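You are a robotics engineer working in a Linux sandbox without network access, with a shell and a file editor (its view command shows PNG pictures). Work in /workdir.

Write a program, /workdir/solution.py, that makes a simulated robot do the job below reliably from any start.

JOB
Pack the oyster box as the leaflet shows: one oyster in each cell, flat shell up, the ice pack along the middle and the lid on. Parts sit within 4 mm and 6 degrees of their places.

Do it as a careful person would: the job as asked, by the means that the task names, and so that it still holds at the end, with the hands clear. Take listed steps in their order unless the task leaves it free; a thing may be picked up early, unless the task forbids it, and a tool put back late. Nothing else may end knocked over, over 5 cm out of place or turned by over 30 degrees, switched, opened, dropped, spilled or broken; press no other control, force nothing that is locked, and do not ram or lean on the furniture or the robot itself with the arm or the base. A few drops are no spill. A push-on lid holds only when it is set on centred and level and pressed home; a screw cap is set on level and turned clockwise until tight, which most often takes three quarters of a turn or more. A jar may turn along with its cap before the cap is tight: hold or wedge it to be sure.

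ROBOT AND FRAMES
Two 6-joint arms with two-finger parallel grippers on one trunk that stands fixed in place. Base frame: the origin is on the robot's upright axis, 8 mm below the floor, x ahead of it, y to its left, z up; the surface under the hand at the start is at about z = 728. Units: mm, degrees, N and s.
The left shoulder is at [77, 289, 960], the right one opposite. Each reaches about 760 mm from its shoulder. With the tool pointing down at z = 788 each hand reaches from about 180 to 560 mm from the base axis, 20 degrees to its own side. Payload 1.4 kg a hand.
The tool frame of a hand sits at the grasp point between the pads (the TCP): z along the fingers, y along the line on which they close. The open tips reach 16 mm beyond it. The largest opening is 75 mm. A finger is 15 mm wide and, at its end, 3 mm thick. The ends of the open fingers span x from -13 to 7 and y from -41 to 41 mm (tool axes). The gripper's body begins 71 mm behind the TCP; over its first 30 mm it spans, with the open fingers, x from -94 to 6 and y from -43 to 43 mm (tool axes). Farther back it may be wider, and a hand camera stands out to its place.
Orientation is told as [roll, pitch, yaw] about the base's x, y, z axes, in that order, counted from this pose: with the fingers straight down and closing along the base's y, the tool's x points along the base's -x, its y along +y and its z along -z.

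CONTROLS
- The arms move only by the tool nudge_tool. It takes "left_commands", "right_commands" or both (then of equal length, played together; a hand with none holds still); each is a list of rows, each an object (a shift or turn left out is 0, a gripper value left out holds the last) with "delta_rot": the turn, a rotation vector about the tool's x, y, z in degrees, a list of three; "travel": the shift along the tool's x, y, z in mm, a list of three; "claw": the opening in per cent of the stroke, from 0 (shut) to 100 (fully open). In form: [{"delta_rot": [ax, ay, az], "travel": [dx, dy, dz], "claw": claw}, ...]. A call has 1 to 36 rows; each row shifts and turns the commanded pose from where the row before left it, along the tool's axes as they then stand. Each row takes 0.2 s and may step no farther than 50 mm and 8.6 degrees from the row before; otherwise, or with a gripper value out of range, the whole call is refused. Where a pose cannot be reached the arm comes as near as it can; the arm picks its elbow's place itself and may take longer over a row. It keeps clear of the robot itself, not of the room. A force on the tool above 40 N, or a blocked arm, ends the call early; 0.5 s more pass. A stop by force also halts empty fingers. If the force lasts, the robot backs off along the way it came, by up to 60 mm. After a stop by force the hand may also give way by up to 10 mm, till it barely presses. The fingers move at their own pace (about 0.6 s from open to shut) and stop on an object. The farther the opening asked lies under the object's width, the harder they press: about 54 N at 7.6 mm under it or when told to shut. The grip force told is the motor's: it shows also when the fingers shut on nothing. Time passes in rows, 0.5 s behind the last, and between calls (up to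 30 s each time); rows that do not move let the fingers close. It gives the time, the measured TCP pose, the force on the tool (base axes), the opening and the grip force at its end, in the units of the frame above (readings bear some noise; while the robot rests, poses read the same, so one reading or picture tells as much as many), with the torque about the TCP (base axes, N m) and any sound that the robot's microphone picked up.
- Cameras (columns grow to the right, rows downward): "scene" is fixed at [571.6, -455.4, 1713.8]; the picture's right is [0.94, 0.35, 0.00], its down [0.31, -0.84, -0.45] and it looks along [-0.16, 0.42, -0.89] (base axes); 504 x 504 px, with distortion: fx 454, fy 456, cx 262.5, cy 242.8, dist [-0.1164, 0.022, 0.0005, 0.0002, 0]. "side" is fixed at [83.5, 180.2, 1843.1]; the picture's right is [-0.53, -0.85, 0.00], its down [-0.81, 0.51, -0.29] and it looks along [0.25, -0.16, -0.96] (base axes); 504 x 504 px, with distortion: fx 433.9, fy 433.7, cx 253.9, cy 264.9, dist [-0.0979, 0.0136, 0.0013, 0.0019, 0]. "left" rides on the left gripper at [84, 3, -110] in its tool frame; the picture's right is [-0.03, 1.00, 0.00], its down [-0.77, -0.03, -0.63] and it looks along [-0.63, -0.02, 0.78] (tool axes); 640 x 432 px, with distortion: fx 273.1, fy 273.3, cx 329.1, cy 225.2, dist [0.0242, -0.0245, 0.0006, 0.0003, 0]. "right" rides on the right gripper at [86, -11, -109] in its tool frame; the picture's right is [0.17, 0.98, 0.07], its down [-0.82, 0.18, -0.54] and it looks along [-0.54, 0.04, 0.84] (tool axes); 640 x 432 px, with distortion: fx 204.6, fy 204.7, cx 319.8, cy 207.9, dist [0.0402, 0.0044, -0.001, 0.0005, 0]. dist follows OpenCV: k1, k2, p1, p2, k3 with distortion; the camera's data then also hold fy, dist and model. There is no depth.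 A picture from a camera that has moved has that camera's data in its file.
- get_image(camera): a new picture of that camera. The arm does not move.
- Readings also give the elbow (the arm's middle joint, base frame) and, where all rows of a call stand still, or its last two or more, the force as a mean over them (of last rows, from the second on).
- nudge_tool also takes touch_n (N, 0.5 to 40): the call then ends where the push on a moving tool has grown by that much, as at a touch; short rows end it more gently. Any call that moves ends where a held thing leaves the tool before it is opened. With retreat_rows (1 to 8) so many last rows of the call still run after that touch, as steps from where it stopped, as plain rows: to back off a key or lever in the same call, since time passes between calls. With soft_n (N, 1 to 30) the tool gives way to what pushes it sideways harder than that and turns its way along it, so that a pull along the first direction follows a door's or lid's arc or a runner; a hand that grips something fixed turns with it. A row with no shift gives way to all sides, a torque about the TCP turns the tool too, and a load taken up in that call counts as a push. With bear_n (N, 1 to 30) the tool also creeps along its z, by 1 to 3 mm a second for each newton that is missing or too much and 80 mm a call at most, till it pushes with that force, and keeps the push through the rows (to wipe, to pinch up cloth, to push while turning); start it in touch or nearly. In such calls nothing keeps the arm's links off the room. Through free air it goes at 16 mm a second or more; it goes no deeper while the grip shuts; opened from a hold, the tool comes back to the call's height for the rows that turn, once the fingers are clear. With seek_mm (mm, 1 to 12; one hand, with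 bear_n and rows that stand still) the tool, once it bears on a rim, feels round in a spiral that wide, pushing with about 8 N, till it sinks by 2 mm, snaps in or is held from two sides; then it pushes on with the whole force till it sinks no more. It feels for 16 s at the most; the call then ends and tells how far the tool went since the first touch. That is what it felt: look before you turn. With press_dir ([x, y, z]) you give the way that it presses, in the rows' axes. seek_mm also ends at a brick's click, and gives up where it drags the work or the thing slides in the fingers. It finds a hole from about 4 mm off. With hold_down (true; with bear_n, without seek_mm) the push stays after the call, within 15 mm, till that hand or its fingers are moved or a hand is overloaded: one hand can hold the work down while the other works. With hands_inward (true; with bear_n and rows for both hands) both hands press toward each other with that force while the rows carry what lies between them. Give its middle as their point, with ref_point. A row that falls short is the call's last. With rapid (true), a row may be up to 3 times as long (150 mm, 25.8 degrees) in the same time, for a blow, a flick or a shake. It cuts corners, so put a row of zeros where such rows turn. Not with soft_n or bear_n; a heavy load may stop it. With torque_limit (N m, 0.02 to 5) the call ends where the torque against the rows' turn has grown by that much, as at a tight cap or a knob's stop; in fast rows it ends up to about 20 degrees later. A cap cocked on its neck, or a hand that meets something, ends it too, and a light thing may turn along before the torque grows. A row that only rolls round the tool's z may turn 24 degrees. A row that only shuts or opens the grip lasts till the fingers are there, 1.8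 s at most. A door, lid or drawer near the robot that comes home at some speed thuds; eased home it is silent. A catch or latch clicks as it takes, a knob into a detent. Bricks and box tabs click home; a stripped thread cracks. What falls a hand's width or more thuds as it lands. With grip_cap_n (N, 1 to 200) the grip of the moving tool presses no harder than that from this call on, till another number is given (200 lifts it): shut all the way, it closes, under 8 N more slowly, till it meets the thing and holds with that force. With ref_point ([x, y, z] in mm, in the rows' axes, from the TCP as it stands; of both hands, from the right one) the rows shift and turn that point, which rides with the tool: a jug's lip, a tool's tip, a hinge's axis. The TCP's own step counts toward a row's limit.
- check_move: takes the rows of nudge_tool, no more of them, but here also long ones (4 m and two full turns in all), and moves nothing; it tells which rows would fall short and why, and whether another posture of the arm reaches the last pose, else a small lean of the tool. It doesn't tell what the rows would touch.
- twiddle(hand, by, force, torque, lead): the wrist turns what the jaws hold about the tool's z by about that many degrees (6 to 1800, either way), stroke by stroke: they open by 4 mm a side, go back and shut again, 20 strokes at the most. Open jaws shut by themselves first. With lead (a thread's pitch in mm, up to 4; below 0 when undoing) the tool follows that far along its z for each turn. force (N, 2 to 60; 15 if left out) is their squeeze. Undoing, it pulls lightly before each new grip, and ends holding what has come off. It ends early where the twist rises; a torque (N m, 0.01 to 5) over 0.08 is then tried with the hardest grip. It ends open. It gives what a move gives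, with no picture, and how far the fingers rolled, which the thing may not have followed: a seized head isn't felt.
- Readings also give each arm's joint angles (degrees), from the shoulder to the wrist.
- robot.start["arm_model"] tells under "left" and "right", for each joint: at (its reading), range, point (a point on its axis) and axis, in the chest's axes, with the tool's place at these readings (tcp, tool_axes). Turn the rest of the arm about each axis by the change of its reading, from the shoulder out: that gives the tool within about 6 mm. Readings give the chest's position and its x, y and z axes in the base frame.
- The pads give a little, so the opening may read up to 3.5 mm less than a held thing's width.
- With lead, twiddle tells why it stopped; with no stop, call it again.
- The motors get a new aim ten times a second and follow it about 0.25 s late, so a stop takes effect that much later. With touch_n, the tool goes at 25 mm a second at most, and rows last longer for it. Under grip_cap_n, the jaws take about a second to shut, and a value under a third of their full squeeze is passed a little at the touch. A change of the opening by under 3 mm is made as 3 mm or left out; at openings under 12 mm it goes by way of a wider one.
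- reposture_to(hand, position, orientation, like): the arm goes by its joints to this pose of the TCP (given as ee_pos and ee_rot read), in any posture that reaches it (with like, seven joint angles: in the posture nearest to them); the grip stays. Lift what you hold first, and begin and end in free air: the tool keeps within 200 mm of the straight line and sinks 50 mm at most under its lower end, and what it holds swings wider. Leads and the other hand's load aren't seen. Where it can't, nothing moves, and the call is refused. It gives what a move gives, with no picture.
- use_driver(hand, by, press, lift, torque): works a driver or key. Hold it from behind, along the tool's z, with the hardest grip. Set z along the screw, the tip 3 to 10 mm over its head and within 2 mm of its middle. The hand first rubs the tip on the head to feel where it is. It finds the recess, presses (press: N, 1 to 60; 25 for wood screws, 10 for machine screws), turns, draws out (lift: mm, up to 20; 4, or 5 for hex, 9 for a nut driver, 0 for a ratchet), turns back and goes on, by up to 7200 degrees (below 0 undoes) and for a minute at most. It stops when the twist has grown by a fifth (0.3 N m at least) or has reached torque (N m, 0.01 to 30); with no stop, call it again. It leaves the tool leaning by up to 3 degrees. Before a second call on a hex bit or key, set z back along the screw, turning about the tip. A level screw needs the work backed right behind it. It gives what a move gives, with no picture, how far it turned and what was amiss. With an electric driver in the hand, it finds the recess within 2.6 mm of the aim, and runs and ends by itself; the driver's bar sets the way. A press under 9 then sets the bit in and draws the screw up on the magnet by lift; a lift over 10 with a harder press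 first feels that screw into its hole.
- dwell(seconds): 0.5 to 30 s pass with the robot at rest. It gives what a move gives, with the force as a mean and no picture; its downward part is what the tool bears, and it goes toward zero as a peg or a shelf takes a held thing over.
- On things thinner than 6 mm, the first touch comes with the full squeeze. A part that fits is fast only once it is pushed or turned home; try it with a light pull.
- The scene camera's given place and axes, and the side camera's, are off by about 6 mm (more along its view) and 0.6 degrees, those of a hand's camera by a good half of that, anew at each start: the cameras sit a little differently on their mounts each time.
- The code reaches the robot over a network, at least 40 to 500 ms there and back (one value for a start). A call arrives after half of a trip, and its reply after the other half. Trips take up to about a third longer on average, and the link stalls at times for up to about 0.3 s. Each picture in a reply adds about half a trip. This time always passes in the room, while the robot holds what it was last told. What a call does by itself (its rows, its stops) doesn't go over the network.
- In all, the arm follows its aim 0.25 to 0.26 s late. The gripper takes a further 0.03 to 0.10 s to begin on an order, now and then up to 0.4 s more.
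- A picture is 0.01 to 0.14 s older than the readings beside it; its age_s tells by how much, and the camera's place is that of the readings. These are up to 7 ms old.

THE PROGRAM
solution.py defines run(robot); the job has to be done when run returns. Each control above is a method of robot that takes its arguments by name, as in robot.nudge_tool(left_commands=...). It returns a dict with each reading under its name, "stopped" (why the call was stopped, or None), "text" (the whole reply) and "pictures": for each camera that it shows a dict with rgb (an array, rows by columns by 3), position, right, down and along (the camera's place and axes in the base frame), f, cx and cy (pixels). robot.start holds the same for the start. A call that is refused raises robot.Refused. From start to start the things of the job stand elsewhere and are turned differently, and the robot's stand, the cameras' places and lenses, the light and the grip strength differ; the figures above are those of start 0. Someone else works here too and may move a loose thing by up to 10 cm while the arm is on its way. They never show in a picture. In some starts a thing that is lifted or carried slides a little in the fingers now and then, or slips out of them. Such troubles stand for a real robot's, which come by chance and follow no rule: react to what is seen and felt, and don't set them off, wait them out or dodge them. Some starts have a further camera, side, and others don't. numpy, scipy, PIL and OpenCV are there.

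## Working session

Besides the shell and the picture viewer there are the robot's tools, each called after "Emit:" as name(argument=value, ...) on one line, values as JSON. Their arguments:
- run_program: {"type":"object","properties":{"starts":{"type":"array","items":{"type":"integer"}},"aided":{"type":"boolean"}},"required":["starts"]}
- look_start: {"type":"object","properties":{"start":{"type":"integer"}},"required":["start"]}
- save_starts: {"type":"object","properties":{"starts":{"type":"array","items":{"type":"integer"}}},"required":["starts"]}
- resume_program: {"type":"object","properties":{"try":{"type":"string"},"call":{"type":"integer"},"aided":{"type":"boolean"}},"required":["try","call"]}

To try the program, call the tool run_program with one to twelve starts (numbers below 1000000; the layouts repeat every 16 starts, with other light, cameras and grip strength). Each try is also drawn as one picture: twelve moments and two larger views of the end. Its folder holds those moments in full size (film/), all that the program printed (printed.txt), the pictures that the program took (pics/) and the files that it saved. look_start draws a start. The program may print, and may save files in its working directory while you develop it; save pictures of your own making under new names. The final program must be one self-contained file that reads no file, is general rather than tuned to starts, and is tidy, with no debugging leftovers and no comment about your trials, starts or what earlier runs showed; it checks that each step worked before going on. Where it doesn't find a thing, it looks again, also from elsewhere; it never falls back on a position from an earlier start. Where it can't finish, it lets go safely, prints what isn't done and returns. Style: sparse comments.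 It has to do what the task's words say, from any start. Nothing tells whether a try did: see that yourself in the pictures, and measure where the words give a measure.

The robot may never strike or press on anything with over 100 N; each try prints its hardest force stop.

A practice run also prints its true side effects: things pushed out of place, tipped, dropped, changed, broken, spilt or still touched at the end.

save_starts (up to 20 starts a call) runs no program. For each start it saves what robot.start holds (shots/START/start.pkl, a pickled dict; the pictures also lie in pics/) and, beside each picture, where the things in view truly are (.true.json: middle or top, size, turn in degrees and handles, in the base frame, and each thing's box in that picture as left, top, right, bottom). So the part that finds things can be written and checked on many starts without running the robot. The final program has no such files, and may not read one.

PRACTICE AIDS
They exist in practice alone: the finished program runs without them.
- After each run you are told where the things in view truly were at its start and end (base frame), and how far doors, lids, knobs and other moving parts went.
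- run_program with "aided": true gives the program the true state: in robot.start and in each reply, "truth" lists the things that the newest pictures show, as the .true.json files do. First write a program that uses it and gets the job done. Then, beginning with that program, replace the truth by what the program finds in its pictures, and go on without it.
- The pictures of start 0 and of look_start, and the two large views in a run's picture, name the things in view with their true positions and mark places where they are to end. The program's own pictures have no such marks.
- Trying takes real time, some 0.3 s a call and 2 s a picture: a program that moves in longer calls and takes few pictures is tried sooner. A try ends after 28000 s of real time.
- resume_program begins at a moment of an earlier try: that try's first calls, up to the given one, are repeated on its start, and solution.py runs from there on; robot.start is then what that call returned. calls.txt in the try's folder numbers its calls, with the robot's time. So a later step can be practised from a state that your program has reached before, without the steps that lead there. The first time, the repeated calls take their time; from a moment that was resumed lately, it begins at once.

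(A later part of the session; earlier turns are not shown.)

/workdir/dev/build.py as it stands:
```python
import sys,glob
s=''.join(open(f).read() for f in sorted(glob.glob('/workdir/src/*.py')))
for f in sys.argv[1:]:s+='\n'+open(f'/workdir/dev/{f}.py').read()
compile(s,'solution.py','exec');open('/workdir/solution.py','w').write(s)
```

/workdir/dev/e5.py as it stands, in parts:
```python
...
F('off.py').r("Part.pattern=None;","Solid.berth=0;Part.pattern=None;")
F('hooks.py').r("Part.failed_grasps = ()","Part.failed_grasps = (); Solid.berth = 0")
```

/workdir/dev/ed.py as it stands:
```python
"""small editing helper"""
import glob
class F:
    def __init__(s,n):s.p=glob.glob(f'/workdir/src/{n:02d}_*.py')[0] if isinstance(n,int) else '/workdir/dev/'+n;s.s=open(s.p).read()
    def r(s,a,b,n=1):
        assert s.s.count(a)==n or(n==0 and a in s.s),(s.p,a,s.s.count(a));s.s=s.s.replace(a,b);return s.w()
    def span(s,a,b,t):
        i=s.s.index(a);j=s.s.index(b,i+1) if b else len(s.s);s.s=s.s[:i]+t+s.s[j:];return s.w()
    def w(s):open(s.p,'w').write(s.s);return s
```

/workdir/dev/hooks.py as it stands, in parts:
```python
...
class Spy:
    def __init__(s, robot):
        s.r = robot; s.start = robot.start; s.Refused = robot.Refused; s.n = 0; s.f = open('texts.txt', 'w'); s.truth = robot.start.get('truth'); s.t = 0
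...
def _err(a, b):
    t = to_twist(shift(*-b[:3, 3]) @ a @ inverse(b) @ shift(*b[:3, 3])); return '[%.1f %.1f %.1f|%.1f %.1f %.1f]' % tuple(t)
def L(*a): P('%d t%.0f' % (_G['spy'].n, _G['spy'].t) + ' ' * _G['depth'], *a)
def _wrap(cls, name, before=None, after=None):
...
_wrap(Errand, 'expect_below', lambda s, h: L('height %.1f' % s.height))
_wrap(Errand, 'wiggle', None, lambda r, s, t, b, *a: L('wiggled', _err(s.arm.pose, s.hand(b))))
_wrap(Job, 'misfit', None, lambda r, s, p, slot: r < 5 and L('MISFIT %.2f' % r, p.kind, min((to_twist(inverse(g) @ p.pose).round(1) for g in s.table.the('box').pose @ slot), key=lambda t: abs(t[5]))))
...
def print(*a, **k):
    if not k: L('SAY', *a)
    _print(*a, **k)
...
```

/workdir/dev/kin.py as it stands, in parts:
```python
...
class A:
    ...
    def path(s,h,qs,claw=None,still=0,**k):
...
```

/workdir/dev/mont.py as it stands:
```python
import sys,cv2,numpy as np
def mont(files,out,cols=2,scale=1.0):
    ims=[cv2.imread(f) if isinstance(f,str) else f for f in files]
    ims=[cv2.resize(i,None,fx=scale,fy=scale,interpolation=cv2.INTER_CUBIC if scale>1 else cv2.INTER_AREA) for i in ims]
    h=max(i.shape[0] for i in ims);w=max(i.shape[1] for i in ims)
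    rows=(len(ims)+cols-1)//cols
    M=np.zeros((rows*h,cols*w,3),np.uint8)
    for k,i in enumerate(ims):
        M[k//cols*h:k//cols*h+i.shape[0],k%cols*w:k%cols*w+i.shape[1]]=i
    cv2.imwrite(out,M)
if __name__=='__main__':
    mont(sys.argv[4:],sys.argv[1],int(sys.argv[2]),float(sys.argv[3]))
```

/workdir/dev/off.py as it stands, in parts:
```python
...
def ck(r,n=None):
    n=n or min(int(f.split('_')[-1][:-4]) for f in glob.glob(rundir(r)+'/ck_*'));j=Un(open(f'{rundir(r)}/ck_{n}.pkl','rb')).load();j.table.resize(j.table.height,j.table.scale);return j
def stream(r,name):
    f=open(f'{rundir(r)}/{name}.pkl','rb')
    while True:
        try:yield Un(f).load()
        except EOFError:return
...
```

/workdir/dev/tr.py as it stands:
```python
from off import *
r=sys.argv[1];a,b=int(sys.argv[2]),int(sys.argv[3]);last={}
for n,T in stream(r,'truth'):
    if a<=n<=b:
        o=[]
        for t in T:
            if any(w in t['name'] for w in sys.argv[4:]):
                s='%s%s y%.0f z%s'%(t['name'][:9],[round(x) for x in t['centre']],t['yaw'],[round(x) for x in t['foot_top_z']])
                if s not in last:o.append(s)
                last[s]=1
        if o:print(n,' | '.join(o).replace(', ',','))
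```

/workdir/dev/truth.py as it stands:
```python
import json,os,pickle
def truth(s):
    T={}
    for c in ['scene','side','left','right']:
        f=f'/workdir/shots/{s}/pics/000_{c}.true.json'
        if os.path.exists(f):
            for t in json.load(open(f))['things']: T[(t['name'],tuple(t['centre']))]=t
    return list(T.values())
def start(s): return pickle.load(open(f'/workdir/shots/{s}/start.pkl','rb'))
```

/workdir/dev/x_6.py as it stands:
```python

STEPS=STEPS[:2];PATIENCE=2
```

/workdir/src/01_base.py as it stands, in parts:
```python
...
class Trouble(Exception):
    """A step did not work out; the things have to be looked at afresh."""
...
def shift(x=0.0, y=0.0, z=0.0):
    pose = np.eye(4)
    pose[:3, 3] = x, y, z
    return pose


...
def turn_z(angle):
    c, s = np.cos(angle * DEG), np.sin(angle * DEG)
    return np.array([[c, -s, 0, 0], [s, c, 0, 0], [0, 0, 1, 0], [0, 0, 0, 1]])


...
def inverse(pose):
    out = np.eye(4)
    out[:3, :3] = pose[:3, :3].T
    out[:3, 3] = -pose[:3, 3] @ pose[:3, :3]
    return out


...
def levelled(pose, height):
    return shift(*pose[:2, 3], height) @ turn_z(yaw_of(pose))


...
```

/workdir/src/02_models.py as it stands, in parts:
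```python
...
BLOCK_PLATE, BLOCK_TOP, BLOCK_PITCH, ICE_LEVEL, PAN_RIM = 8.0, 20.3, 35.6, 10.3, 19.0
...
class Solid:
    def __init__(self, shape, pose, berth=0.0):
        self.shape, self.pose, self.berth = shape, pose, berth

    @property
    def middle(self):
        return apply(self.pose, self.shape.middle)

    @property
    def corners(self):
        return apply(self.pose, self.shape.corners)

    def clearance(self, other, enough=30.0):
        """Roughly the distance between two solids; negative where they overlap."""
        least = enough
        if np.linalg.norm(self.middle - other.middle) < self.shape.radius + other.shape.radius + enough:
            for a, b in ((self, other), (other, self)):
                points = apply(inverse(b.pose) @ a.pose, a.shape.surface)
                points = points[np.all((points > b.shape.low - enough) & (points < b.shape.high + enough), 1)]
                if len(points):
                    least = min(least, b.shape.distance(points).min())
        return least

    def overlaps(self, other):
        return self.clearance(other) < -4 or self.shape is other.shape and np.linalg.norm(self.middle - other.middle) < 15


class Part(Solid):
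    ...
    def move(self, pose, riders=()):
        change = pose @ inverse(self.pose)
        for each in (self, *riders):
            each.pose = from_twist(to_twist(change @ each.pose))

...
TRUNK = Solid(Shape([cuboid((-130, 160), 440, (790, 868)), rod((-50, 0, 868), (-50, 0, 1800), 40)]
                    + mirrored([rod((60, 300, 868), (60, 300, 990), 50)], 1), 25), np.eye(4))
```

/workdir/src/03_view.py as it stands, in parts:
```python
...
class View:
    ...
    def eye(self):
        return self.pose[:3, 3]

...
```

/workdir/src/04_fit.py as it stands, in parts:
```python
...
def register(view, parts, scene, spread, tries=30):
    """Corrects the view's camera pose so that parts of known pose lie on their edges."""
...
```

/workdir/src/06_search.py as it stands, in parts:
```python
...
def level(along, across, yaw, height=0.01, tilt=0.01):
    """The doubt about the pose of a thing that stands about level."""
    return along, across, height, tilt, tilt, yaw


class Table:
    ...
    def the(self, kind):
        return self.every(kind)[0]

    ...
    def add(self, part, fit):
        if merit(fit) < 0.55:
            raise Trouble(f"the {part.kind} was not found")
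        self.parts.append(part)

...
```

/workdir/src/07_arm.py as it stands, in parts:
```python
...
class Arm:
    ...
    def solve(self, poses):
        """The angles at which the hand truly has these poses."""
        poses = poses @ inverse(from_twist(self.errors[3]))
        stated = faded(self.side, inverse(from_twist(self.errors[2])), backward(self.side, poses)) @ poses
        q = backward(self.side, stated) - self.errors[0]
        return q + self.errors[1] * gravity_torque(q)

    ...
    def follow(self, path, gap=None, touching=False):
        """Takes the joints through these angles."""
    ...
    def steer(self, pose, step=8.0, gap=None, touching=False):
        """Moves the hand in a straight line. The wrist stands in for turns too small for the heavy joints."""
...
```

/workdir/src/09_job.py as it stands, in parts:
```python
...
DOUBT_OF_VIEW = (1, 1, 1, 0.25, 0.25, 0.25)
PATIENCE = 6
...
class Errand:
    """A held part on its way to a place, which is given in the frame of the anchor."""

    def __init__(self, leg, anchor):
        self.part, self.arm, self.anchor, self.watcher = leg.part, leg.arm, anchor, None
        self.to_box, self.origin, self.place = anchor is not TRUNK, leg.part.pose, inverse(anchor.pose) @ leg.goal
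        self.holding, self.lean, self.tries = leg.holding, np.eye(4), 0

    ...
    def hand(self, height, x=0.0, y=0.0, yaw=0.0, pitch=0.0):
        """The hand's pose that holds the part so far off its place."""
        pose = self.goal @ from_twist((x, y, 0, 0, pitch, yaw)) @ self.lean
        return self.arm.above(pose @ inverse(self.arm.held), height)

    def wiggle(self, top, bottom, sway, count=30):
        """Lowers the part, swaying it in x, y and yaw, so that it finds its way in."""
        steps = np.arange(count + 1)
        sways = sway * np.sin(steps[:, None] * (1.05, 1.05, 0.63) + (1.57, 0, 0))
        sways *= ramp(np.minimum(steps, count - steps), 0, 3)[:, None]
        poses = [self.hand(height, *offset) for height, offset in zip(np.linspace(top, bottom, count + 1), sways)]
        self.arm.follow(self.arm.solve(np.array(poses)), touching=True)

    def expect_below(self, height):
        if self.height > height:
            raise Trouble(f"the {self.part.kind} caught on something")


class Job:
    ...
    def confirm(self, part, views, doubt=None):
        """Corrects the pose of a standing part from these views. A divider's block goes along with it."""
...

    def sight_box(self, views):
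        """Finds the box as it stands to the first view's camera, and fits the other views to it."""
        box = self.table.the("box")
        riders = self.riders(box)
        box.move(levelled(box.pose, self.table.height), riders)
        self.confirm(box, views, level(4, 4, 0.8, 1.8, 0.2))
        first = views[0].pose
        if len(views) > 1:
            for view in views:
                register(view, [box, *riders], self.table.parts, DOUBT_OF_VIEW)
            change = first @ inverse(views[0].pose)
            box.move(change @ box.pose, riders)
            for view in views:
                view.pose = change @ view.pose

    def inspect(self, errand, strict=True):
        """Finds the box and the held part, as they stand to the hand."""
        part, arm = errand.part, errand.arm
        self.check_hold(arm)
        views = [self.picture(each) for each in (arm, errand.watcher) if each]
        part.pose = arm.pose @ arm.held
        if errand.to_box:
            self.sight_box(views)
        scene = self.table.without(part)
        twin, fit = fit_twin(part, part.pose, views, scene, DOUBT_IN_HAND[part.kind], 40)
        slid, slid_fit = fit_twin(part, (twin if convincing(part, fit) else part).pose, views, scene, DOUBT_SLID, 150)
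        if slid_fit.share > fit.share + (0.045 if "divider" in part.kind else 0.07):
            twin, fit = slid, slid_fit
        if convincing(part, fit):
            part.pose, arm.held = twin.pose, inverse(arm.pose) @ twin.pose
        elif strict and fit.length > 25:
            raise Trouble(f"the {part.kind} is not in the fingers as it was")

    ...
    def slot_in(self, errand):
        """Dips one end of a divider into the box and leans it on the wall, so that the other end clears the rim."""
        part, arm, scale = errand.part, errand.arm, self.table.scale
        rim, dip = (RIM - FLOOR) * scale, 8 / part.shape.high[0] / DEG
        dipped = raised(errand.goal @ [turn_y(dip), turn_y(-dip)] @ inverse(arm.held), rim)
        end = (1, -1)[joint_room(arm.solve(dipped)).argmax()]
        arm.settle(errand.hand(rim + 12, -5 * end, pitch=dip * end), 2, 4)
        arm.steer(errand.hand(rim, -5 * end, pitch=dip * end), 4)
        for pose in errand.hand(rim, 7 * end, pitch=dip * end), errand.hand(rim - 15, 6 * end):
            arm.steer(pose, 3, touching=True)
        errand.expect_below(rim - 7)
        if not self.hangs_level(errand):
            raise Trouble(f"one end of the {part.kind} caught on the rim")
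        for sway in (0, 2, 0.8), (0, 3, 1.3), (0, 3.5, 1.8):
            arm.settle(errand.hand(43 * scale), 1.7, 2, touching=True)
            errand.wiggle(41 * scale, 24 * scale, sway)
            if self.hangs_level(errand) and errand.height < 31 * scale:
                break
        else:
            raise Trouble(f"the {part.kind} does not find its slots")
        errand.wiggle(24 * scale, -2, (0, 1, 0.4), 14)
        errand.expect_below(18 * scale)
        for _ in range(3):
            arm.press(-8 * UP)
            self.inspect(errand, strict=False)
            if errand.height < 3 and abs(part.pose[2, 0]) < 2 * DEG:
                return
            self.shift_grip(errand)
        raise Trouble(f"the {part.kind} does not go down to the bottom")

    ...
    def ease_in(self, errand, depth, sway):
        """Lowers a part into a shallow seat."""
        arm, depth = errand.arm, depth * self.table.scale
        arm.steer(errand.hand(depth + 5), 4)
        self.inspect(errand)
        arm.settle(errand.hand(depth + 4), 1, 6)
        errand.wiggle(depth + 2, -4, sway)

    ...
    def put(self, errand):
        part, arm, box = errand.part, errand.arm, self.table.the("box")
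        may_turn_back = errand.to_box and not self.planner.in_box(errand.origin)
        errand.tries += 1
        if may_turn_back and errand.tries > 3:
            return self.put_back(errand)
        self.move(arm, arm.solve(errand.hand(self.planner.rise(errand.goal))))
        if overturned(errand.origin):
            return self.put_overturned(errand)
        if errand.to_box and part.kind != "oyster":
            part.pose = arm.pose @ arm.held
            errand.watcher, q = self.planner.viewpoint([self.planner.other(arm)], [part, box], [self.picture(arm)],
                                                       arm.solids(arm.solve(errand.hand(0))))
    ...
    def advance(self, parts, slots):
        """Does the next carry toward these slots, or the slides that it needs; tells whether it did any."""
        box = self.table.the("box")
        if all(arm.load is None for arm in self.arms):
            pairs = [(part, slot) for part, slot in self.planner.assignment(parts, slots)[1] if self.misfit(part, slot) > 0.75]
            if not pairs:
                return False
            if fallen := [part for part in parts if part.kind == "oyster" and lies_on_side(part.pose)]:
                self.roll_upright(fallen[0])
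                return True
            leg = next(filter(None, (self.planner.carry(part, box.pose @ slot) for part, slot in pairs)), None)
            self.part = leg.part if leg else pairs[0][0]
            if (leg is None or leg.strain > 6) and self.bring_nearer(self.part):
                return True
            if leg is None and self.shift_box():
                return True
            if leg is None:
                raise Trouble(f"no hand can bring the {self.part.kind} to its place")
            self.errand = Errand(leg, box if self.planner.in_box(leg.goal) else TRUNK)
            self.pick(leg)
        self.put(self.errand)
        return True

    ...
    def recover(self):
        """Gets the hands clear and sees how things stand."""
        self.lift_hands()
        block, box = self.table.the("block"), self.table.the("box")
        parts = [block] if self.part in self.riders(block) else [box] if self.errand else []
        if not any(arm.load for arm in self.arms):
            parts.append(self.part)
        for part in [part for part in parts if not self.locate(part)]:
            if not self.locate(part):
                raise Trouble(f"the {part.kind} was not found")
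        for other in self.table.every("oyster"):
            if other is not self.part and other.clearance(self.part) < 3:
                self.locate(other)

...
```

```bash
cd /workdir/dev; python3 - <<'E'
from ed import F
f=F(9)
f.span('''    def __init__(self, leg, anchor):''','''    @property
    def goal''','''    def __init__(self, leg, source, anchor):
        self.part, self.arm, self.source, self.anchor, self.watcher = leg.part, leg.arm, source, anchor, None
        self.to_box, self.origin, self.place = anchor is not TRUNK, leg.part.pose, inverse(anchor.pose) @ leg.goal
        self.holding, self.lean, self.tries = leg.holding, np.eye(4), 0
        self.old_place = inverse(source.pose) @ self.origin
        if source is not TRUNK:
            pitch, (x, y) = BLOCK_PITCH * source.scale, self.old_place[:2, 3]
            slot = shift(x, pitch * round(y / pitch), BLOCK_PLATE * source.scale)
            self.old_place = slot @ turn_z(180 * (self.old_place[0, 0] < 0))

    def turn_back(self):
        self.anchor, self.place, self.to_box, self.lean, self.watcher = self.source, self.old_place, False, np.eye(4), None

''')
f.r('''    def wiggle(self, top''','''    def trace(self, offsets):
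        self.arm.follow(self.arm.solve(np.array([self.hand(*offset) for offset in offsets])), touching=True)

    def wiggle(self, top''')
f.span('''        poses = [self.hand(height, *offset) for''','''
    def expect_below''','''        self.trace(np.c_[np.linspace(top, bottom, count + 1), sways])
''')
f.span('''    def sight_box(self, views):''','''    def inspect''','''    def sight(self, holder, views):
        """Finds the box or the block as it stands to the first view's camera, and fits the other views to it."""
        riders = self.riders(holder)
        holder.move(levelled(holder.pose, self.table.height), riders)
        self.confirm(holder, views, level(4, 4, 0.8, 1.8, 0.2))
        first = views[0].pose
        if len(views) > 1:
            for view in views:
                register(view, [holder, *riders], self.table.parts, DOUBT_OF_VIEW)
            change = first @ inverse(views[0].pose)
            holder.move(change @ holder.pose, riders)
            for view in views:
                view.pose = change @ view.pose

''')
f.r('''"""Finds the box and the held part, as''','''"""Finds the held part and its place, as''')
f.r('''        if errand.to_box:
            self.sight_box(views)
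        scene =''','''        if errand.anchor is not TRUNK:
            self.sight(errand.anchor, views)
        scene =''')
f.r("self.sight_box(views)","self.sight(box, views)")
f.r('''        for pose in errand.hand(rim, 7 * end, pitch=dip * end), errand.hand(rim - 15, 6 * end):
            arm.steer(pose, 3, touching=True)
''','''        stops = (rim, -5, dip), (rim, 5, dip), (rim - 9, 10, 0.4 * dip), (rim - 15, 9, 0)
        errand.trace([(height, x * end, 0, 0, pitch * end) for a, b in zip(stops, stops[1:])
                      for height, x, pitch in np.linspace(a, b, 7)[1:]])
''')
f.r('''            self.errand = Errand(leg, box if''','''            source = block if "divider" in leg.part.kind and leg.part in self.riders(block) else TRUNK
            self.errand = Errand(leg, source, box if''')
f.r('''tells whether it did any."""
        box = self.table.the("box")''','''tells whether it did any."""
        block, box = self.table.the("block"), self.table.the("box")''')
f.r('''        parts = [block] if self.part in self.riders(block) else [box] if self.errand else []
''','''        at_block = self.part in self.riders(block) or self.errand and self.errand.anchor is block
        parts = [block] if at_block else [box] if self.errand else []
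''')
f.r("errand.tries > 3","errand.tries > 4")
open('x_6.py','w').write('''
STEPS=STEPS[:2];PATIENCE=2
_hs=Job.hold_suits;_seen=set()
def _hold(s,e):
    if e.part.kind=='short divider' and not _seen:_seen.add(1);L('SAY forced put back');return False
    return _hs(s,e)
Job.hold_suits=_hold
''')
F('hooks.py').r("_wrap(Errand, 'wiggle'","_wrap(Errand, 'trace', None, lambda r, s, o: L('traced', _err(s.arm.pose, s.hand(*o[-1]))))\n_wrap(Errand, 'wiggle'")
E
python3 build.py hooks x_1 x_6; sed -n 2,17p ../runs/033_start78/out.txt | cut -c1-120 | sed 's/  */ /g'
```

```text
80 t220 GRIP left long divider [600. 389. 731.] x0 p10 r0 to [451. 104. 729.]
83 t263 align#1 long divider 0.98 120 [-2.1 2. 0.1 -0. -0. 0. ]
84 t265 steer [-0.5 -0.6 17.5|0.1 -0.5 0.1] -> [5.0 0.6 7.0|0.2 -0.9 0.1]
85 t265 align#2 long divider 0.66 307 [-0.1 -0.1 0.1 -0. -0. 0. ]
85 t265 align#3 long divider 0.66 305 [-0. -0. 0.1 -0. -0. 0. ]
85 t265 SAY Trying again: the long divider is not where it was.
85 t265 ck
85 t265 RECOVER long divider
90 t280 align#4 block 0.99 1296 [ 0. -0. 0. 0. -0. -0.]
90 t280 SEARCH block [638. 380. 723.] 0.99 1296
90 t280 LOCATED block [638. 380. 723.]
94 t292 align#5 long divider 0.98 445 [-0. -0. 0. 0. 0. 0.]
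94 t292 SEARCH long divider [602. 389. 731.] 0.98 445
94 t292 LOCATED long divider [602. 389. 731.]
94 t292 ck
94 t292 GRIP left long divider [602. 389. 731.] x14 p10 r0 to [451. 104. 729.]
```

Emit:
run_program(starts=[76,62,44,49], aided=true)

```text
start 76: the program ran to its end; ended at 677 s after 239 calls; force stops 0; side effects: none; picture: runs/034_start76/film.png
truly, at the start (base frame, mm): oyster box middle [350.0, 246.0, 762.0], turned -88.0 degrees; long divider middle [460.0, 588.0, 756.0], turned -107.0 degrees; short divider middle [501.0, 582.0, 756.0], turned 67.0 degrees; short divider middle [533.0, 569.0, 756.0], turned 67.0 degrees; cupped oyster middle [432.0, -9.0, 752.0], turned 88.0 degrees; cupped oyster middle [470.0, -76.0, 752.0], turned 141.0 degrees; cupped oyster middle [471.0, -174.0, 752.0], turned -100.0 degrees; cupped oyster middle [341.0, -42.0, 752.0], turned -119.0 degrees; cupped oyster middle [348.0, -135.0, 752.0], turned 66.0 degrees; cupped oyster middle [356.0, -211.0, 752.0], turned -156.0 degrees; ice pack middle [621.0, -183.0, 738.0], turned 88.0 degrees; box lid middle [235.0, 552.0, 743.0], turned -87.0 degrees; ice pan middle [402.0, -105.0, 738.0], turned -83.0 degrees; leaflet middle [669.0, 216.0, 853.0], turned -76.0 degrees; divider block middle [501.0, 582.0, 739.0], turned -113.0 degrees
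truly, at the end (base frame, mm): oyster box middle [359.0, 246.0, 762.0], turned -88.0 degrees; long divider middle [359.0, 246.0, 753.0], turned 92.0 degrees; short divider middle [357.0, 285.0, 753.0], turned 2.0 degrees; short divider middle [361.0, 207.0, 753.0], turned 2.0 degrees; cupped oyster middle [432.0, -9.0, 752.0], turned 88.0 degrees; cupped oyster middle [470.0, -76.0, 752.0], turned 141.0 degrees; cupped oyster middle [471.0, -174.0, 752.0], turned -100.0 degrees; cupped oyster middle [341.0, -42.0, 752.0], turned -119.0 degrees; cupped oyster middle [348.0, -135.0, 752.0], turned 66.0 degrees; cupped oyster middle [356.0, -211.0, 752.0], turned -156.0 degrees; ice pack middle [621.0, -183.0, 738.0], turned 88.0 degrees; box lid middle [235.0, 552.0, 743.0], turned -87.0 degrees; divider block middle [499.0, 580.0, 739.0], turned -112.0 degrees; yellow gift tin middle [491.0, -710.0, 740.0], turned 67.0 degrees; ice pan middle [402.0, -105.0, 738.0], turned -83.0 degrees
Trying again: the short divider caught on something.
Trying again: no hand can look at the block.

start 62: the program ran to its end; ended at 520 s after 190 calls; force stops 0; side effects: none; picture: runs/034_start62/film.png
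truly, at the start (base frame, mm): oyster box middle [450.0, 105.0, 758.0], turned -139.0 degrees; long divider middle [599.0, 390.0, 751.0], turned -103.0 degrees; short divider middle [635.0, 381.0, 751.0], turned 77.0 degrees; short divider middle [671.0, 373.0, 751.0], turned 77.0 degrees; cupped oyster middle [392.0, -157.0, 746.0], turned 75.0 degrees; cupped oyster middle [377.0, -224.0, 746.0], turned 123.0 degrees; cupped oyster middle [357.0, -314.0, 746.0], turned 86.0 degrees; cupped oyster middle [299.0, -109.0, 746.0], turned 39.0 degrees; cupped oyster middle [280.0, -188.0, 746.0], turned 33.0 degrees; cupped oyster middle [258.0, -267.0, 746.0], turned 27.0 degrees; ice pack middle [575.0, -222.0, 732.0], turned 168.0 degrees; box lid middle [451.0, 437.0, 738.0], turned -99.0 degrees; ice pan middle [322.0, -206.0, 732.0], turned -108.0 degrees; divider block middle [635.0, 381.0, 733.0], turned -103.0 degrees
truly, at the end (base frame, mm): oyster box middle [447.0, 103.0, 758.0], turned -139.0 degrees; long divider middle [448.0, 104.0, 748.0], turned 41.0 degrees; short divider middle [628.0, 384.0, 746.0], turned 77.0 degrees; short divider middle [673.0, 375.0, 751.0], turned 78.0 degrees; cupped oyster middle [392.0, -157.0, 746.0], turned 75.0 degrees; cupped oyster middle [377.0, -224.0, 746.0], turned 123.0 degrees; cupped oyster middle [357.0, -314.0, 746.0], turned 86.0 degrees; cupped oyster middle [299.0, -109.0, 746.0], turned 39.0 degrees; cupped oyster middle [280.0, -188.0, 746.0], turned 33.0 degrees; cupped oyster middle [258.0, -267.0, 746.0], turned 27.0 degrees; ice pack middle [575.0, -222.0, 732.0], turned 168.0 degrees; box lid middle [451.0, 437.0, 738.0], turned -99.0 degrees; ice pan middle [322.0, -206.0, 732.0], turned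 -108.0 degrees; yellow gift tin middle [218.0, -757.0, 733.0], turned -15.0 degrees; divider block middle [637.0, 383.0, 733.0], turned -102.0 degrees
Trying again: the short divider caught on something.
Trying again: the short divider caught on something.

start 44: the program ran to its end; ended at 614 s after 212 calls; force stops 0; side effects: none; picture: runs/034_start44/film.png
truly, at the start (base frame, mm): oyster box middle [350.0, 246.0, 762.0], turned -88.0 degrees; long divider middle [460.0, 588.0, 756.0], turned -107.0 degrees; short divider middle [501.0, 582.0, 756.0], turned 67.0 degrees; short divider middle [533.0, 569.0, 756.0], turned 67.0 degrees; cupped oyster middle [432.0, -9.0, 752.0], turned 88.0 degrees; cupped oyster middle [470.0, -76.0, 752.0], turned 141.0 degrees; cupped oyster middle [471.0, -174.0, 752.0], turned -100.0 degrees; cupped oyster middle [341.0, -42.0, 752.0], turned -119.0 degrees; cupped oyster middle [348.0, -135.0, 752.0], turned 66.0 degrees; cupped oyster middle [356.0, -211.0, 752.0], turned -156.0 degrees; ice pack middle [621.0, -183.0, 738.0], turned 88.0 degrees; box lid middle [235.0, 552.0, 743.0], turned -87.0 degrees; divider block middle [501.0, 582.0, 739.0], turned -113.0 degrees; ice pan middle [402.0, -105.0, 738.0], turned -83.0 degrees; yellow gift tin middle [491.0, -710.0, 740.0], turned 67.0 degrees
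truly, at the end (base frame, mm): oyster box middle [356.0, 242.0, 762.0], turned -87.0 degrees; long divider middle [356.0, 242.0, 753.0], turned 93.0 degrees; short divider middle [354.0, 281.0, 753.0], turned 3.0 degrees; short divider middle [358.0, 203.0, 753.0], turned 3.0 degrees; cupped oyster middle [432.0, -9.0, 752.0], turned 88.0 degrees; cupped oyster middle [470.0, -76.0, 752.0], turned 141.0 degrees; cupped oyster middle [471.0, -174.0, 752.0], turned -100.0 degrees; cupped oyster middle [341.0, -42.0, 752.0], turned -119.0 degrees; cupped oyster middle [348.0, -135.0, 752.0], turned 66.0 degrees; cupped oyster middle [356.0, -211.0, 752.0], turned -156.0 degrees; ice pack middle [621.0, -183.0, 738.0], turned 88.0 degrees; box lid middle [235.0, 552.0, 743.0], turned -87.0 degrees; divider block middle [501.0, 579.0, 739.0], turned -113.0 degrees; yellow gift tin middle [491.0, -710.0, 740.0], turned 67.0 degrees; ice pan middle [402.0, -105.0, 738.0], turned -83.0 degrees

start 49: the program ran to its end; ended at 735 s after 263 calls; force stops 0; side effects: none; picture: runs/034_start49/film.png
truly, at the start (base frame, mm): oyster box middle [472.0, 80.0, 755.0], turned -178.0 degrees; long divider middle [629.0, 352.0, 748.0], turned -104.0 degrees; short divider middle [666.0, 343.0, 748.0], turned 76.0 degrees; short divider middle [702.0, 333.0, 748.0], turned 76.0 degrees; cupped oyster middle [429.0, -122.0, 743.0], turned -162.0 degrees; cupped oyster middle [411.0, -224.0, 743.0], turned -82.0 degrees; cupped oyster middle [389.0, -297.0, 743.0], turned -66.0 degrees; cupped oyster middle [330.0, -128.0, 743.0], turned -102.0 degrees; cupped oyster middle [307.0, -205.0, 743.0], turned 81.0 degrees; cupped oyster middle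 [277.0, -294.0, 743.0], turned -83.0 degrees; ice pack middle [571.0, -294.0, 728.0], turned -74.0 degrees; box lid middle [467.0, 395.0, 734.0], turned -103.0 degrees; ice pan middle [364.0, -206.0, 728.0], turned -102.0 degrees; divider block middle [666.0, 343.0, 729.0], turned -104.0 degrees
truly, at the end (base frame, mm): oyster box middle [450.0, 115.0, 755.0], turned 169.0 degrees; long divider middle [450.0, 116.0, 745.0], turned 169.0 degrees; short divider middle [492.0, 107.0, 745.0], turned -101.0 degrees; short divider middle [408.0, 124.0, 745.0], turned 79.0 degrees; cupped oyster middle [429.0, -122.0, 743.0], turned -162.0 degrees; cupped oyster middle [411.0, -224.0, 743.0], turned -82.0 degrees; cupped oyster middle [389.0, -297.0, 743.0], turned -66.0 degrees; cupped oyster middle [330.0, -128.0, 743.0], turned -102.0 degrees; cupped oyster middle [307.0, -205.0, 743.0], turned 81.0 degrees; cupped oyster middle [277.0, -294.0, 743.0], turned -83.0 degrees; ice pack middle [571.0, -294.0, 728.0], turned -74.0 degrees; box lid middle [408.0, 420.0, 734.0], turned -103.0 degrees; ice pan middle [364.0, -206.0, 728.0], turned -102.0 degrees; yellow gift tin middle [301.0, -831.0, 729.0], turned -71.0 degrees
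```

```bash
cd /workdir/dev; for s in 76 62 44 49; do echo == $s; grep -A3 -E "traced" ../runs/034_start$s/out.txt | grep -A2 -B1 "height [456][0-9]" | grep -vE "^--|box" | sed 's/^[0-9]* t[0-9]* *//' | tr '\n' ' ' | cut -c1-400; echo; grep -E "SAY|RELEASE|Error" ../runs/034_start$s/out.txt | sed 's/  */ /g' | tr '\n' ';' | cut -c1-600; echo; done
```

```text
== 76
traced [-1.6 3.0 0.3|0.5 0.2 0.2] height 45.4 align#7 long divider 0.89 221 [-0.5  0.   0.1 -0.1 -0.  -0.1] traced [-2.6 0.2 -2.8|0.2 0.7 0.1] height 42.3 align#44 short divider 0.97 228 [-0.4 -0.3  0.5 -0.1 -0.2  0.1] traced [-3.8 0.5 -2.1|0.3 1.2 0.2] height 42.9 

111 t342 RELEASE [ 4.3 0.9 -0.4 -0.4 -0.3 0.1];132 t399 SAY forced put back;145 t439 SAY Trying again: the short divider caught on something.;149 t452 SAY Trying again: no hand can look at the block.;166 t500 RELEASE [-1.9 0.5 -1.5 -0.1 0.1 -0.1];198 t568 RELEASE [ 1.2 1.3 1.2 0.1 -0.1 0.1];233 t655 RELEASE [-0.1 0.2 -1. -0.7 0.1 -0. ];

== 62
traced [1.1 2.9 -0.7|0.5 -0.6 0.1] height 48.9 align#9 long divider 0.97 270 [ 0.4  0.   0.2 -0.  -0.2  0.1] 

112 t314 RELEASE [ 1.1 -0. 1.5 -0. -0.5 -0.1];130 t361 SAY forced put back;142 t396 SAY Trying again: the short divider caught on something.;158 t441 SAY Trying again: the short divider caught on something.;185 t507 RELEASE [-2.4 9.8 13.6 7. 2.2 -0.1];

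== 44
traced [-0.9 2.2 -0.9|0.6 0.1 0.2] height 44.2 align#7 long divider 0.96 182 [-0.5  0.1 -0.2 -0.   0.3 -0. ] traced [-4.9 0.7 -1.1|0.0 1.5 0.0] height 43.9 align#32 short divider 0.95 177 [ 0.1 -0.  -0.4 -0.  -0.2 -0. ] traced [-4.3 2.2 -2.4|0.4 1.2 -0.1] height 42.6 align#46 short divider 0.93 177 [-0.1  0.  -0.2  0.   0.  -0. ] 

110 t347 RELEASE [ 2.2 -1.2 -2.6 0.3 -0.8 0.2];130 t401 SAY forced put back;142 t439 RELEASE [-1.5 1.2 -0.4 -0.3 0.6 -0. ];173 t508 RELEASE [ 1.6 -2.9 -1.3 -0.5 1.5 0. ];206 t592 RELEASE [-0.1 -0.4 -1.9 0.1 -0.1 -0.1];

== 49
traced [3.6 -1.0 1.5|-0.3 -1.0 0.0] height 52.8 traced [-1.0 -5.8 1.7|-0.9 0.1 -0.1] height 52.9 traced [-0.2 -3.6 0.1|-0.7 0.0 -0.3] height 51.4 align#62 short divider 0.97 110 [-0.7 -0.2 -0.  -0.3 -0.1 -0. ] 

122 t368 RELEASE [-0.1 0.4 -1.4 -0.3 0.5 -0.4];170 t497 SAY forced put back;179 t531 RELEASE [ 0.9 0.1 0.1 0.1 -0.3 -0. ];211 t605 RELEASE [-0.9 0.1 -0.8 -0.3 0.1 0.1];243 t683 RELEASE [ 0.1 -0.1 -1.1 0.3 -0.1 -0.2];
```

```bash
cd /workdir/dev; export OMP_NUM_THREADS=1; awk '$1>=131 && $1<=158' ../runs/034_start62/out.txt | grep -v "traced\|ck$" | cut -c1-120 | sed 's/ t[0-9]* */ /;s/  */ /g'; python3 tr.py 034_start62 110 185 "short" "block"; echo; awk '$1>=133 && $1<=146' ../runs/034_start76/out.txt | grep -v "traced\|ck$" | cut -c1-120 | sed 's/ t[0-9]* */ /;s/  */ /g'; python3 tr.py 034_start76 112 168 "short" "block"
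```

```text
133 align#23 block 0.97 330 [1.7 0.1 0.8 0. 0. 0.1]
133 align#24 short divider 0.97 117 [-0.5 -0. -0.3 -0.3 -0.3 -0.2]
133 align#25 short divider 0.97 115 [-1.6 -0. -0.2 0. -0.4 0. ]
134 steer [-0.9 1.4 4.0|-0.4 0.0 -0.4] -> [-2.9 -0.3 -0.8|-1.0 0.7 0.1]
135 align#26 block 0.97 322 [ 0.1 -0.3 0.6 0. -0. 0. ]
135 align#27 short divider 0.97 117 [-0.9 -0. -0.1 -0. -0.1 -0. ]
135 align#28 short divider 0.98 113 [-1.6 0. 0.6 -0. -0.5 0. ]
136 steer [-2.0 0.4 0.4|-1.2 0.5 0.1] -> [-2.8 -0.3 -2.2|-0.1 0.7 0.1]
137 steer [-2.8 -0.3 -2.2|-0.1 0.7 0.1] -> [-3.7 -0.5 -9.7|0.0 0.9 0.1]
138 steer [-3.7 -0.5 -9.7|0.0 0.9 0.1] -> [0.5 0.2 2.3|0.0 -0.1 -0.0]
139 steer [0.5 0.2 2.3|0.0 -0.1 -0.0] -> [-1.9 0.1 1.0|-0.2 0.5 0.0]
140 steer [-1.9 0.1 1.0|-0.2 0.5 0.0] -> [-0.9 0.4 -2.8|-0.1 0.2 0.0]
141 steer [-0.9 0.4 -2.8|-0.1 0.2 0.0] -> [1.6 -0.7 2.7|-0.1 -0.4 0.0]
142 wiggled [8.4 -0.7 17.2|0.0 -2.2 -0.1]
142 height 13.2
142 SAY Trying again: the short divider caught on something.
142 RECOVER short divider
143 steer [0.0 0.0 -11.8|-0.1 1.0 0.0] -> [-0.7 0.2 0.5|-0.2 0.3 0.1]
148 align#29 block 0.87 192 [ 0. -0. -0. 0. 0. -0.]
148 align#30 block 0.87 192 [-0. -0. -0. 0. 0. 0.]
148 SEARCH block [635. 378. 723.] 0.87 192
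148 LOCATED block [635. 378. 723.]
148 PUT short divider
152 align#31 block 0.98 334 [-1.2 1.1 1. -0. 0. 0.1]
152 align#32 short divider 0.98 117 [-0.2 0.1 -0.2 0.2 0.1 -0. ]
152 align#33 short divider 0.98 118 [ 0.1 -0.1 -0.8 0. 0.6 -0.1]
153 steer [-4.1 -0.8 9.6|-0.2 0.3 -0.1] -> [2.3 -0.8 0.8|-0.1 -0.4 -0.1]
154 align#34 block 0.96 324 [-0.1 0.5 1. 0.1 -0. 0. ]
154 align#35 short divider 0.97 117 [ 0.4 0. 0.4 -0.1 0.2 0. ]
154 align#36 short divider 0.98 117 [ 0.2 0.1 1.1 -0.1 -0.4 0. ]
155 steer [2.4 -1.5 2.6|0.1 -0.5 -0.1] -> [-2.0 -0.8 -3.2|0.6 0.3 -0.0]
156 steer [-2.0 -0.8 -3.2|0.6 0.3 -0.0] -> [1.2 -0.5 2.3|0.6 -0.2 -0.0]
157 steer [1.2 -0.5 2.3|0.6 -0.2 -0.0] -> [-1.1 -0.3 0.7|0.8 0.2 -0.1]
158 wiggled [3.5 -1.0 16.6|0.2 -0.6 -0.2]
158 height 12.6
158 SAY Trying again: the short divider caught on something.
158 RECOVER short divider
111 short div[636,381,751] y77 z[731,772] | short div[672,373,751] y77 z[731,772] | divider b[636,381,733] y-103 z[723,744]
127 short div[414,75,826] y131 z[799,853] | short div[671,371,751] y77 z[731,772] | divider b[636,380,733] y-103 z[723,744]
133 short div[637,380,773] y76 z[751,794]
135 short div[635,378,768] y77 z[744,791]
146 short div[646,377,778] y77 z[757,798] | short div[671,372,751] y77 z[731,772]
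152 short div[633,378,779] y77 z[758,800]
154 short div[640,378,771] y77 z[750,792]
162 short div[640,378,776] y76 z[755,797] | short div[671,373,751] y77 z[731,772] | divider b[636,382,733] y-103 z[723,744]
168 short div[631,379,773] y77 z[751,795]
170 short div[635,380,764] y77 z[744,785] | short div[671,374,751] y77 z[731,772]
176 short div[639,380,783] y77 z[762,803] | short div[672,374,751] y77 z[731,772]
178 short div[638,380,770] y77 z[749,791]

136 align#23 block 0.91 282 [ 2.3 -0.5 1.1 0.2 0. 0.3]
136 align#24 short divider 0.98 84 [-0.4 0.4 -0.4 0.1 0.1 -0.2]
136 align#25 short divider 0.98 84 [-0.5 0.3 -2.3 -0.2 -0.5 -0.1]
137 steer [-0.9 1.1 7.8|-0.7 0.7 -0.5] -> [-0.5 -0.5 1.2|-0.9 -0.4 0.0]
138 align#26 block 0.90 278 [-0.8 -0.6 1.1 0.3 -0. 0. ]
138 align#27 block 0.90 278 [ 0. 0. 0.1 0.2 -0. 0. ]
138 align#28 short divider 0.98 84 [-0.1 0.1 -0.5 -0.3 -0. -0.1]
138 align#29 short divider 0.98 84 [-0.5 0.2 -2.4 -0.2 -0.5 -0.1]
139 steer [-0.2 -1.1 1.4|-0.7 -0.0 -0.0] -> [-1.4 -1.9 -2.5|-0.6 0.2 -0.5]
140 steer [-1.4 -1.9 -2.5|-0.6 0.2 -0.5] -> [2.3 -0.3 -2.2|0.2 -0.4 -0.1]
141 steer [2.3 -0.3 -2.2|0.2 -0.4 -0.1] -> [0.4 -0.5 -2.4|0.2 -0.0 -0.0]
142 steer [0.4 -0.5 -2.4|0.2 -0.0 -0.0] -> [0.2 -0.2 -2.3|0.4 0.1 0.0]
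143 steer [0.2 -0.2 -2.3|0.4 0.1 0.0] -> [-0.3 0.5 -2.3|0.6 0.3 0.1]
144 steer [-0.3 0.5 -2.3|0.6 0.3 0.1] -> [0.3 0.1 -2.1|0.2 -0.0 0.1]
145 wiggled [3.4 0.1 15.4|0.1 -0.7 -0.7]
145 height 11.4
145 SAY Trying again: the short divider caught on something.
145 RECOVER short divider
146 steer [-0.0 -0.0 -14.7|0.0 0.0 0.0] -> [-0.7 -0.6 0.1|0.0 0.0 0.1]
120 short div[500,582,756] y68 z[737,775] | short div[533,572,756] y68 z[737,775] | divider b[499,580,739] y-112 z[729,749]
128 short div[349,279,827] y2 z[807,847]
136 short div[498,580,781] y67 z[760,802]
138 short div[498,578,774] y68 z[753,795]
149 short div[500,580,783] y68 z[764,802]
157 short div[497,575,788] y68 z[769,807]
159 short div[501,580,774] y68 z[754,794]
```

```bash
cd /workdir/dev; export OMP_NUM_THREADS=1; python3 - <<'E'
from ed import F
F(9).r('''            self.ease_in(errand, BLOCK_TOP - BLOCK_PLATE, (0, 2, 0.8))
            errand.expect_below(4)
''','''            self.stand_in_block(errand)
''').r('''    def lay_down(self, errand):''','''    def stand_in_block(self, errand):
        for offset in 0, 1.2, -1.2:
            errand.place = errand.old_place @ shift(y=offset)
            self.ease_in(errand, BLOCK_TOP - BLOCK_PLATE + 3, (0, 1, 0.4))
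            if errand.height < 4:
                return
        raise Trouble(f"the {errand.part.kind} does not go back into the block")

    def lay_down(self, errand):''')
E
cat > bi.py <<'E'
from off import *
import re
for d in sorted(glob.glob('/workdir/runs/'+sys.argv[1]+'_start*')):
    r=d.split('/')[-1]
    if not os.path.exists(d+'/out.txt'):continue
    L=[l for l in open(d+'/out.txt') if 'MISFIT' in l and 'ice pack' in l]
    if not L:continue
    n0=int(L[-1].split()[0]);E=[]
    rel=[l for l in open(d+'/out.txt') if 'RELEASE' in l and int(l.split()[0])<=n0][-1]
    j=ck(r,n0);bx=j.table.the('box').pose;ip=j.table.the('ice pack').pose;bel=(inverse(bx)@ip)[:2,3]*np.sign(bx[:3,0]@ip[:3,0])
    for n,T in stream(r,'truth'):
        if n>=n0-1:
            B=[t['centre'][:2] for t in T if t['name'] in('oyster box','long divider')];I=[t for t in T if t['name']=='ice pack']
            if B and I:E.append(ip[:2,:2].T@(np.array(I[0]['centre'][:2])-B[0]))
    print(r,'%.2f'%j.table.scale,j.errand.arm.side[0],'release',re.findall(r'-?[\d.]+',rel.split('[')[1])[:2],'believed',bel.round(1),'true',np.mean(E,0).round(1))
E
python3 bi.py '0[23][0-9]'
```

```text
020_start38 0.92 r release ['0.6', '-0.5'] believed [ 0.9 -0.5] true [ 1.  -0.1]
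020_start43 1.02 r release ['-0.5', '0.6'] believed [-0.9  0.8] true [-1.  -0.3]
020_start46 1.03 r release ['-1.1', '0.4'] believed [0.  0.4] true [0.7 0.8]
020_start47 0.95 l release ['2.1', '-0.5'] believed [ 2.  -0.4] true [ 1.7 -1.2]
021_start48 1.01 r release ['-0.4', '0.1'] believed [ 0.4 -0.1] true [ 0.4 -0.9]
021_start49 1.05 r release ['-0.2', '-0.8'] believed [ 0.3 -0.3] true [-0.6  2.9]
021_start51 0.98 l release ['0.7', '0.2'] believed [1.2 0.1] true [1.2 0.8]
021_start52 1.00 r release ['-0.1', '-0.4'] believed [-0.3  0.3] true [0. 0.]
022_start44 0.95 l release ['-0.9', '0.7'] believed [-0.6  0.6] true [0. 1.]
022_start53 0.94 l release ['-2.7', '1.'] believed [-2.5  0.9] true [-2.   0.5]
022_start54 0.93 l release ['1.1', '0.1'] believed [0.9 0.3] true [0. 0.]
022_start55 1.05 l release ['-0.2', '0.9'] believed [-1.  1.] true [-1.7  1.1]
022_start56 0.94 r release ['-0.7', '-0.4'] believed [-2.3 -0.4] true [-2.2 -0.6]
022_start57 0.96 r release ['-0.4', '-1.3'] believed [-1.8 -1.3] true [-2. -1.]
022_start58 0.93 r release ['2.', '0.4'] believed [1.2 0.3] true [0.2 0. ]
023_start42 0.93 r release ['1.', '0.1'] believed [0.5 0.1] true [0. 0.]
023_start44 0.95 r release ['-1.', '0.4'] believed [-0.8  0.2] true [-2.   0.1]
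023_start54 0.92 l release ['-0.2', '-0.7'] believed [-0.6 -0.6] true [-1.1 -0.9]
023_start60 0.95 r release ['1.2', '0.'] believed [-2.5  0. ] true [-2.  1.]
024_start62 1.02 r release ['0.1', '-1.3'] believed [ 1.1 -1.2] true [ 2.1 -2.2]
025_start62 1.02 r release ['0.1', '-0.8'] believed [ 1.3 -0.7] true [ 3.6 -0.5]
025_start63 0.95 r release ['0.7', '0.2'] believed [0.7 0. ] true [1.2 0.6]
025_start64 1.01 r release ['-0.4', '-0.4'] believed [ 1.3 -0.2] true [1.9 0.5]
025_start65 1.05 r release ['0.8', '0.4'] believed [0.1 0.5] true [0.6 2.2]
025_start66 0.98 r release ['-0.2', '1.3'] believed [-1.2  1. ] true [-2.  1.]
025_start67 0.98 l release ['-0.6', '-0.5'] believed [-1.3 -1. ] true [-0.2 -1. ]
025_start68 1.00 r release ['0.', '-1.1'] believed [-0.9 -1. ] true [ 1.  -1.9]
031_start64 1.01 r release ['-0.4', '0.3'] believed [0.4 0.4] true [0.2 0. ]
```

```bash
cd /workdir/dev; export OMP_NUM_THREADS=1; cat bt.py; python3 bt.py 025 | tail -12 | cut -c1-260
```

```text
"""believed vs true offsets of things in the box, at the last checkpoint before the lid"""
from off import *
for d in sum([sorted(glob.glob(f'/workdir/runs/{r}*')) for r in sys.argv[1:]],[]):
    r=os.path.basename(d);TT=list(stream(r,'truth'));ns=sorted(int(f.split('_')[-1][:-4]) for f in glob.glob(d+'/ck_*'))
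    for n in ns:
        j=ck(r,n)
        if 'oyster' not in j.left_to_do:break
    box=j.table.the('box');k=j.table.scale;out=[]
    for p in j.table.every('oyster'):
        if not j.planner.in_box(p.pose):continue
        es=[]
        for m,tt in TT:
            b=[t for t in tt if t['name']=='oyster box'];o=[t for t in tt if t['name']=='cupped oyster']
            if m<n-1 or not b or not o:continue
            b=b[0];B=shift(*b['centre'])@turn_z(b['yaw']);s=(b['size'][0]+b['size'][1])/474
            if B[:3,0]@box.pose[:3,0]<0:B=B@turn_z(180)
            rel=inverse(box.pose)@p.pose;c=min(((x,y,a) for x,y in CELLS for a in(90,-90)),key=lambda c:sum(difference(shift(c[0]*k,c[1]*k)@turn_z(c[2]),rel)))
            be=to_twist(inverse(shift(c[0]*k,c[1]*k)@turn_z(c[2]))@rel)[[0,1,5]]
            for t in o:
                e=to_twist(inverse(B@shift(c[0]*s,c[1]*s)@turn_z(c[2]))@shift(*t['centre'])@turn_z(t['yaw']-90))[[0,1,5]]
                if np.hypot(*e[:2])<30:es.append(e);sz=t['size']
        if es:out.append('%.0f,%.0f,%.0f'%tuple(be)+'/%.1f,%.1f,%.0f'%tuple(np.median(es,0))+' L%.0f'%(max(sz)/s))
    print(r,'k%.3f/%.3f'%(k,s),' | '.join(out))
025_start61 k0.950/0.949 1,-0,-1/0.5,-0.5,-1 L82 | 0,-0,0/1.0,-0.4,0 L82 | -2,-2,-1/-7.5,-4.3,-5 L82 | 0,1,0/5.7,2.0,178 L82 | -0,1,1/-0.3,0.1,1 L82
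025_start62 k1.024/1.023 -3,-0,0/-2.0,-1.0,1 L82 | -0,0,-0/-0.6,-2.0,0 L82 | -2,-1,-1/-0.9,-1.9,0 L82 | -1,-0,1/-0.2,-0.1,1 L82 | -1,0,1/-1.7,-1.1,1 L82 | -1,-1,-0/-0.3,-2.1,0 L82
025_start63 k0.946/0.945 2,1,-0/0.6,1.1,-1 L83 | 0,-0,-1/-0.3,-0.0,-1 L83 | -0,-1,0/0.8,0.6,0 L83 | 0,0,1/-0.0,1.0,1 L83 | -1,-1,2/-0.9,-0.8,2 L83 | -0,-0,-0/-0.6,0.3,0 L83
025_start64 k1.013/1.011 -3,-0,1/-3.2,-0.9,1 L82 | -1,-0,0/-1.1,0.0,0 L82 | -3,0,0/-2.9,0.4,0 L82 | -2,1,-0/-2.1,1.2,0 L82 | -1,-1,-1/-1.1,0.5,-1 L82 | 2,0,-0/0.6,0.5,0 L82
025_start65 k1.050/1.051 1,2,-0/1.0,1.4,0 L82 | -1,-0,-0/-0.2,-0.2,0 L82 | 3,1,-1/2.2,0.9,-1 L82 | 2,-0,0/1.7,-0.1,1 L82 | 2,-0,-2/2.9,0.5,-2 L82 | 1,-0,0/0.2,-1.0,0 L82
025_start66 k0.978/0.977 1,1,1/0.2,0.2,1 L82 | 0,0,0/0.2,0.9,0 L82 | 2,-0,-0/1.8,-0.9,0 L82 | 0,-2,2/-0.2,-2.2,2 L82 | 0,0,0/0.6,-0.0,0 L82 | 1,-0,-0/0.4,0.1,0 L82
025_start67 k0.978/0.977 -1,-0,-0/-2.0,-1.0,-1 L82 | 1,-1,-0/0.6,0.3,-1 L82 | 0,1,-1/-1.6,0.8,-1 L82 | 2,-1,1/1.8,0.0,0 L82 | -2,0,1/-1.5,-0.1,0 L82 | 0,-0,1/-0.6,-1.3,1 L82
025_start68 k0.998/0.996 1,1,1/-0.2,0.4,1 L82 | -1,0,-2/-0.8,-0.5,-2 L82 | 1,1,-1/1.2,-0.1,0 L82 | 2,1,-1/0.5,0.5,-1 L82 | -2,-0,0/-2.1,-0.0,1 L82 | -0,-1,1/-0.4,-1.5,1 L82
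```

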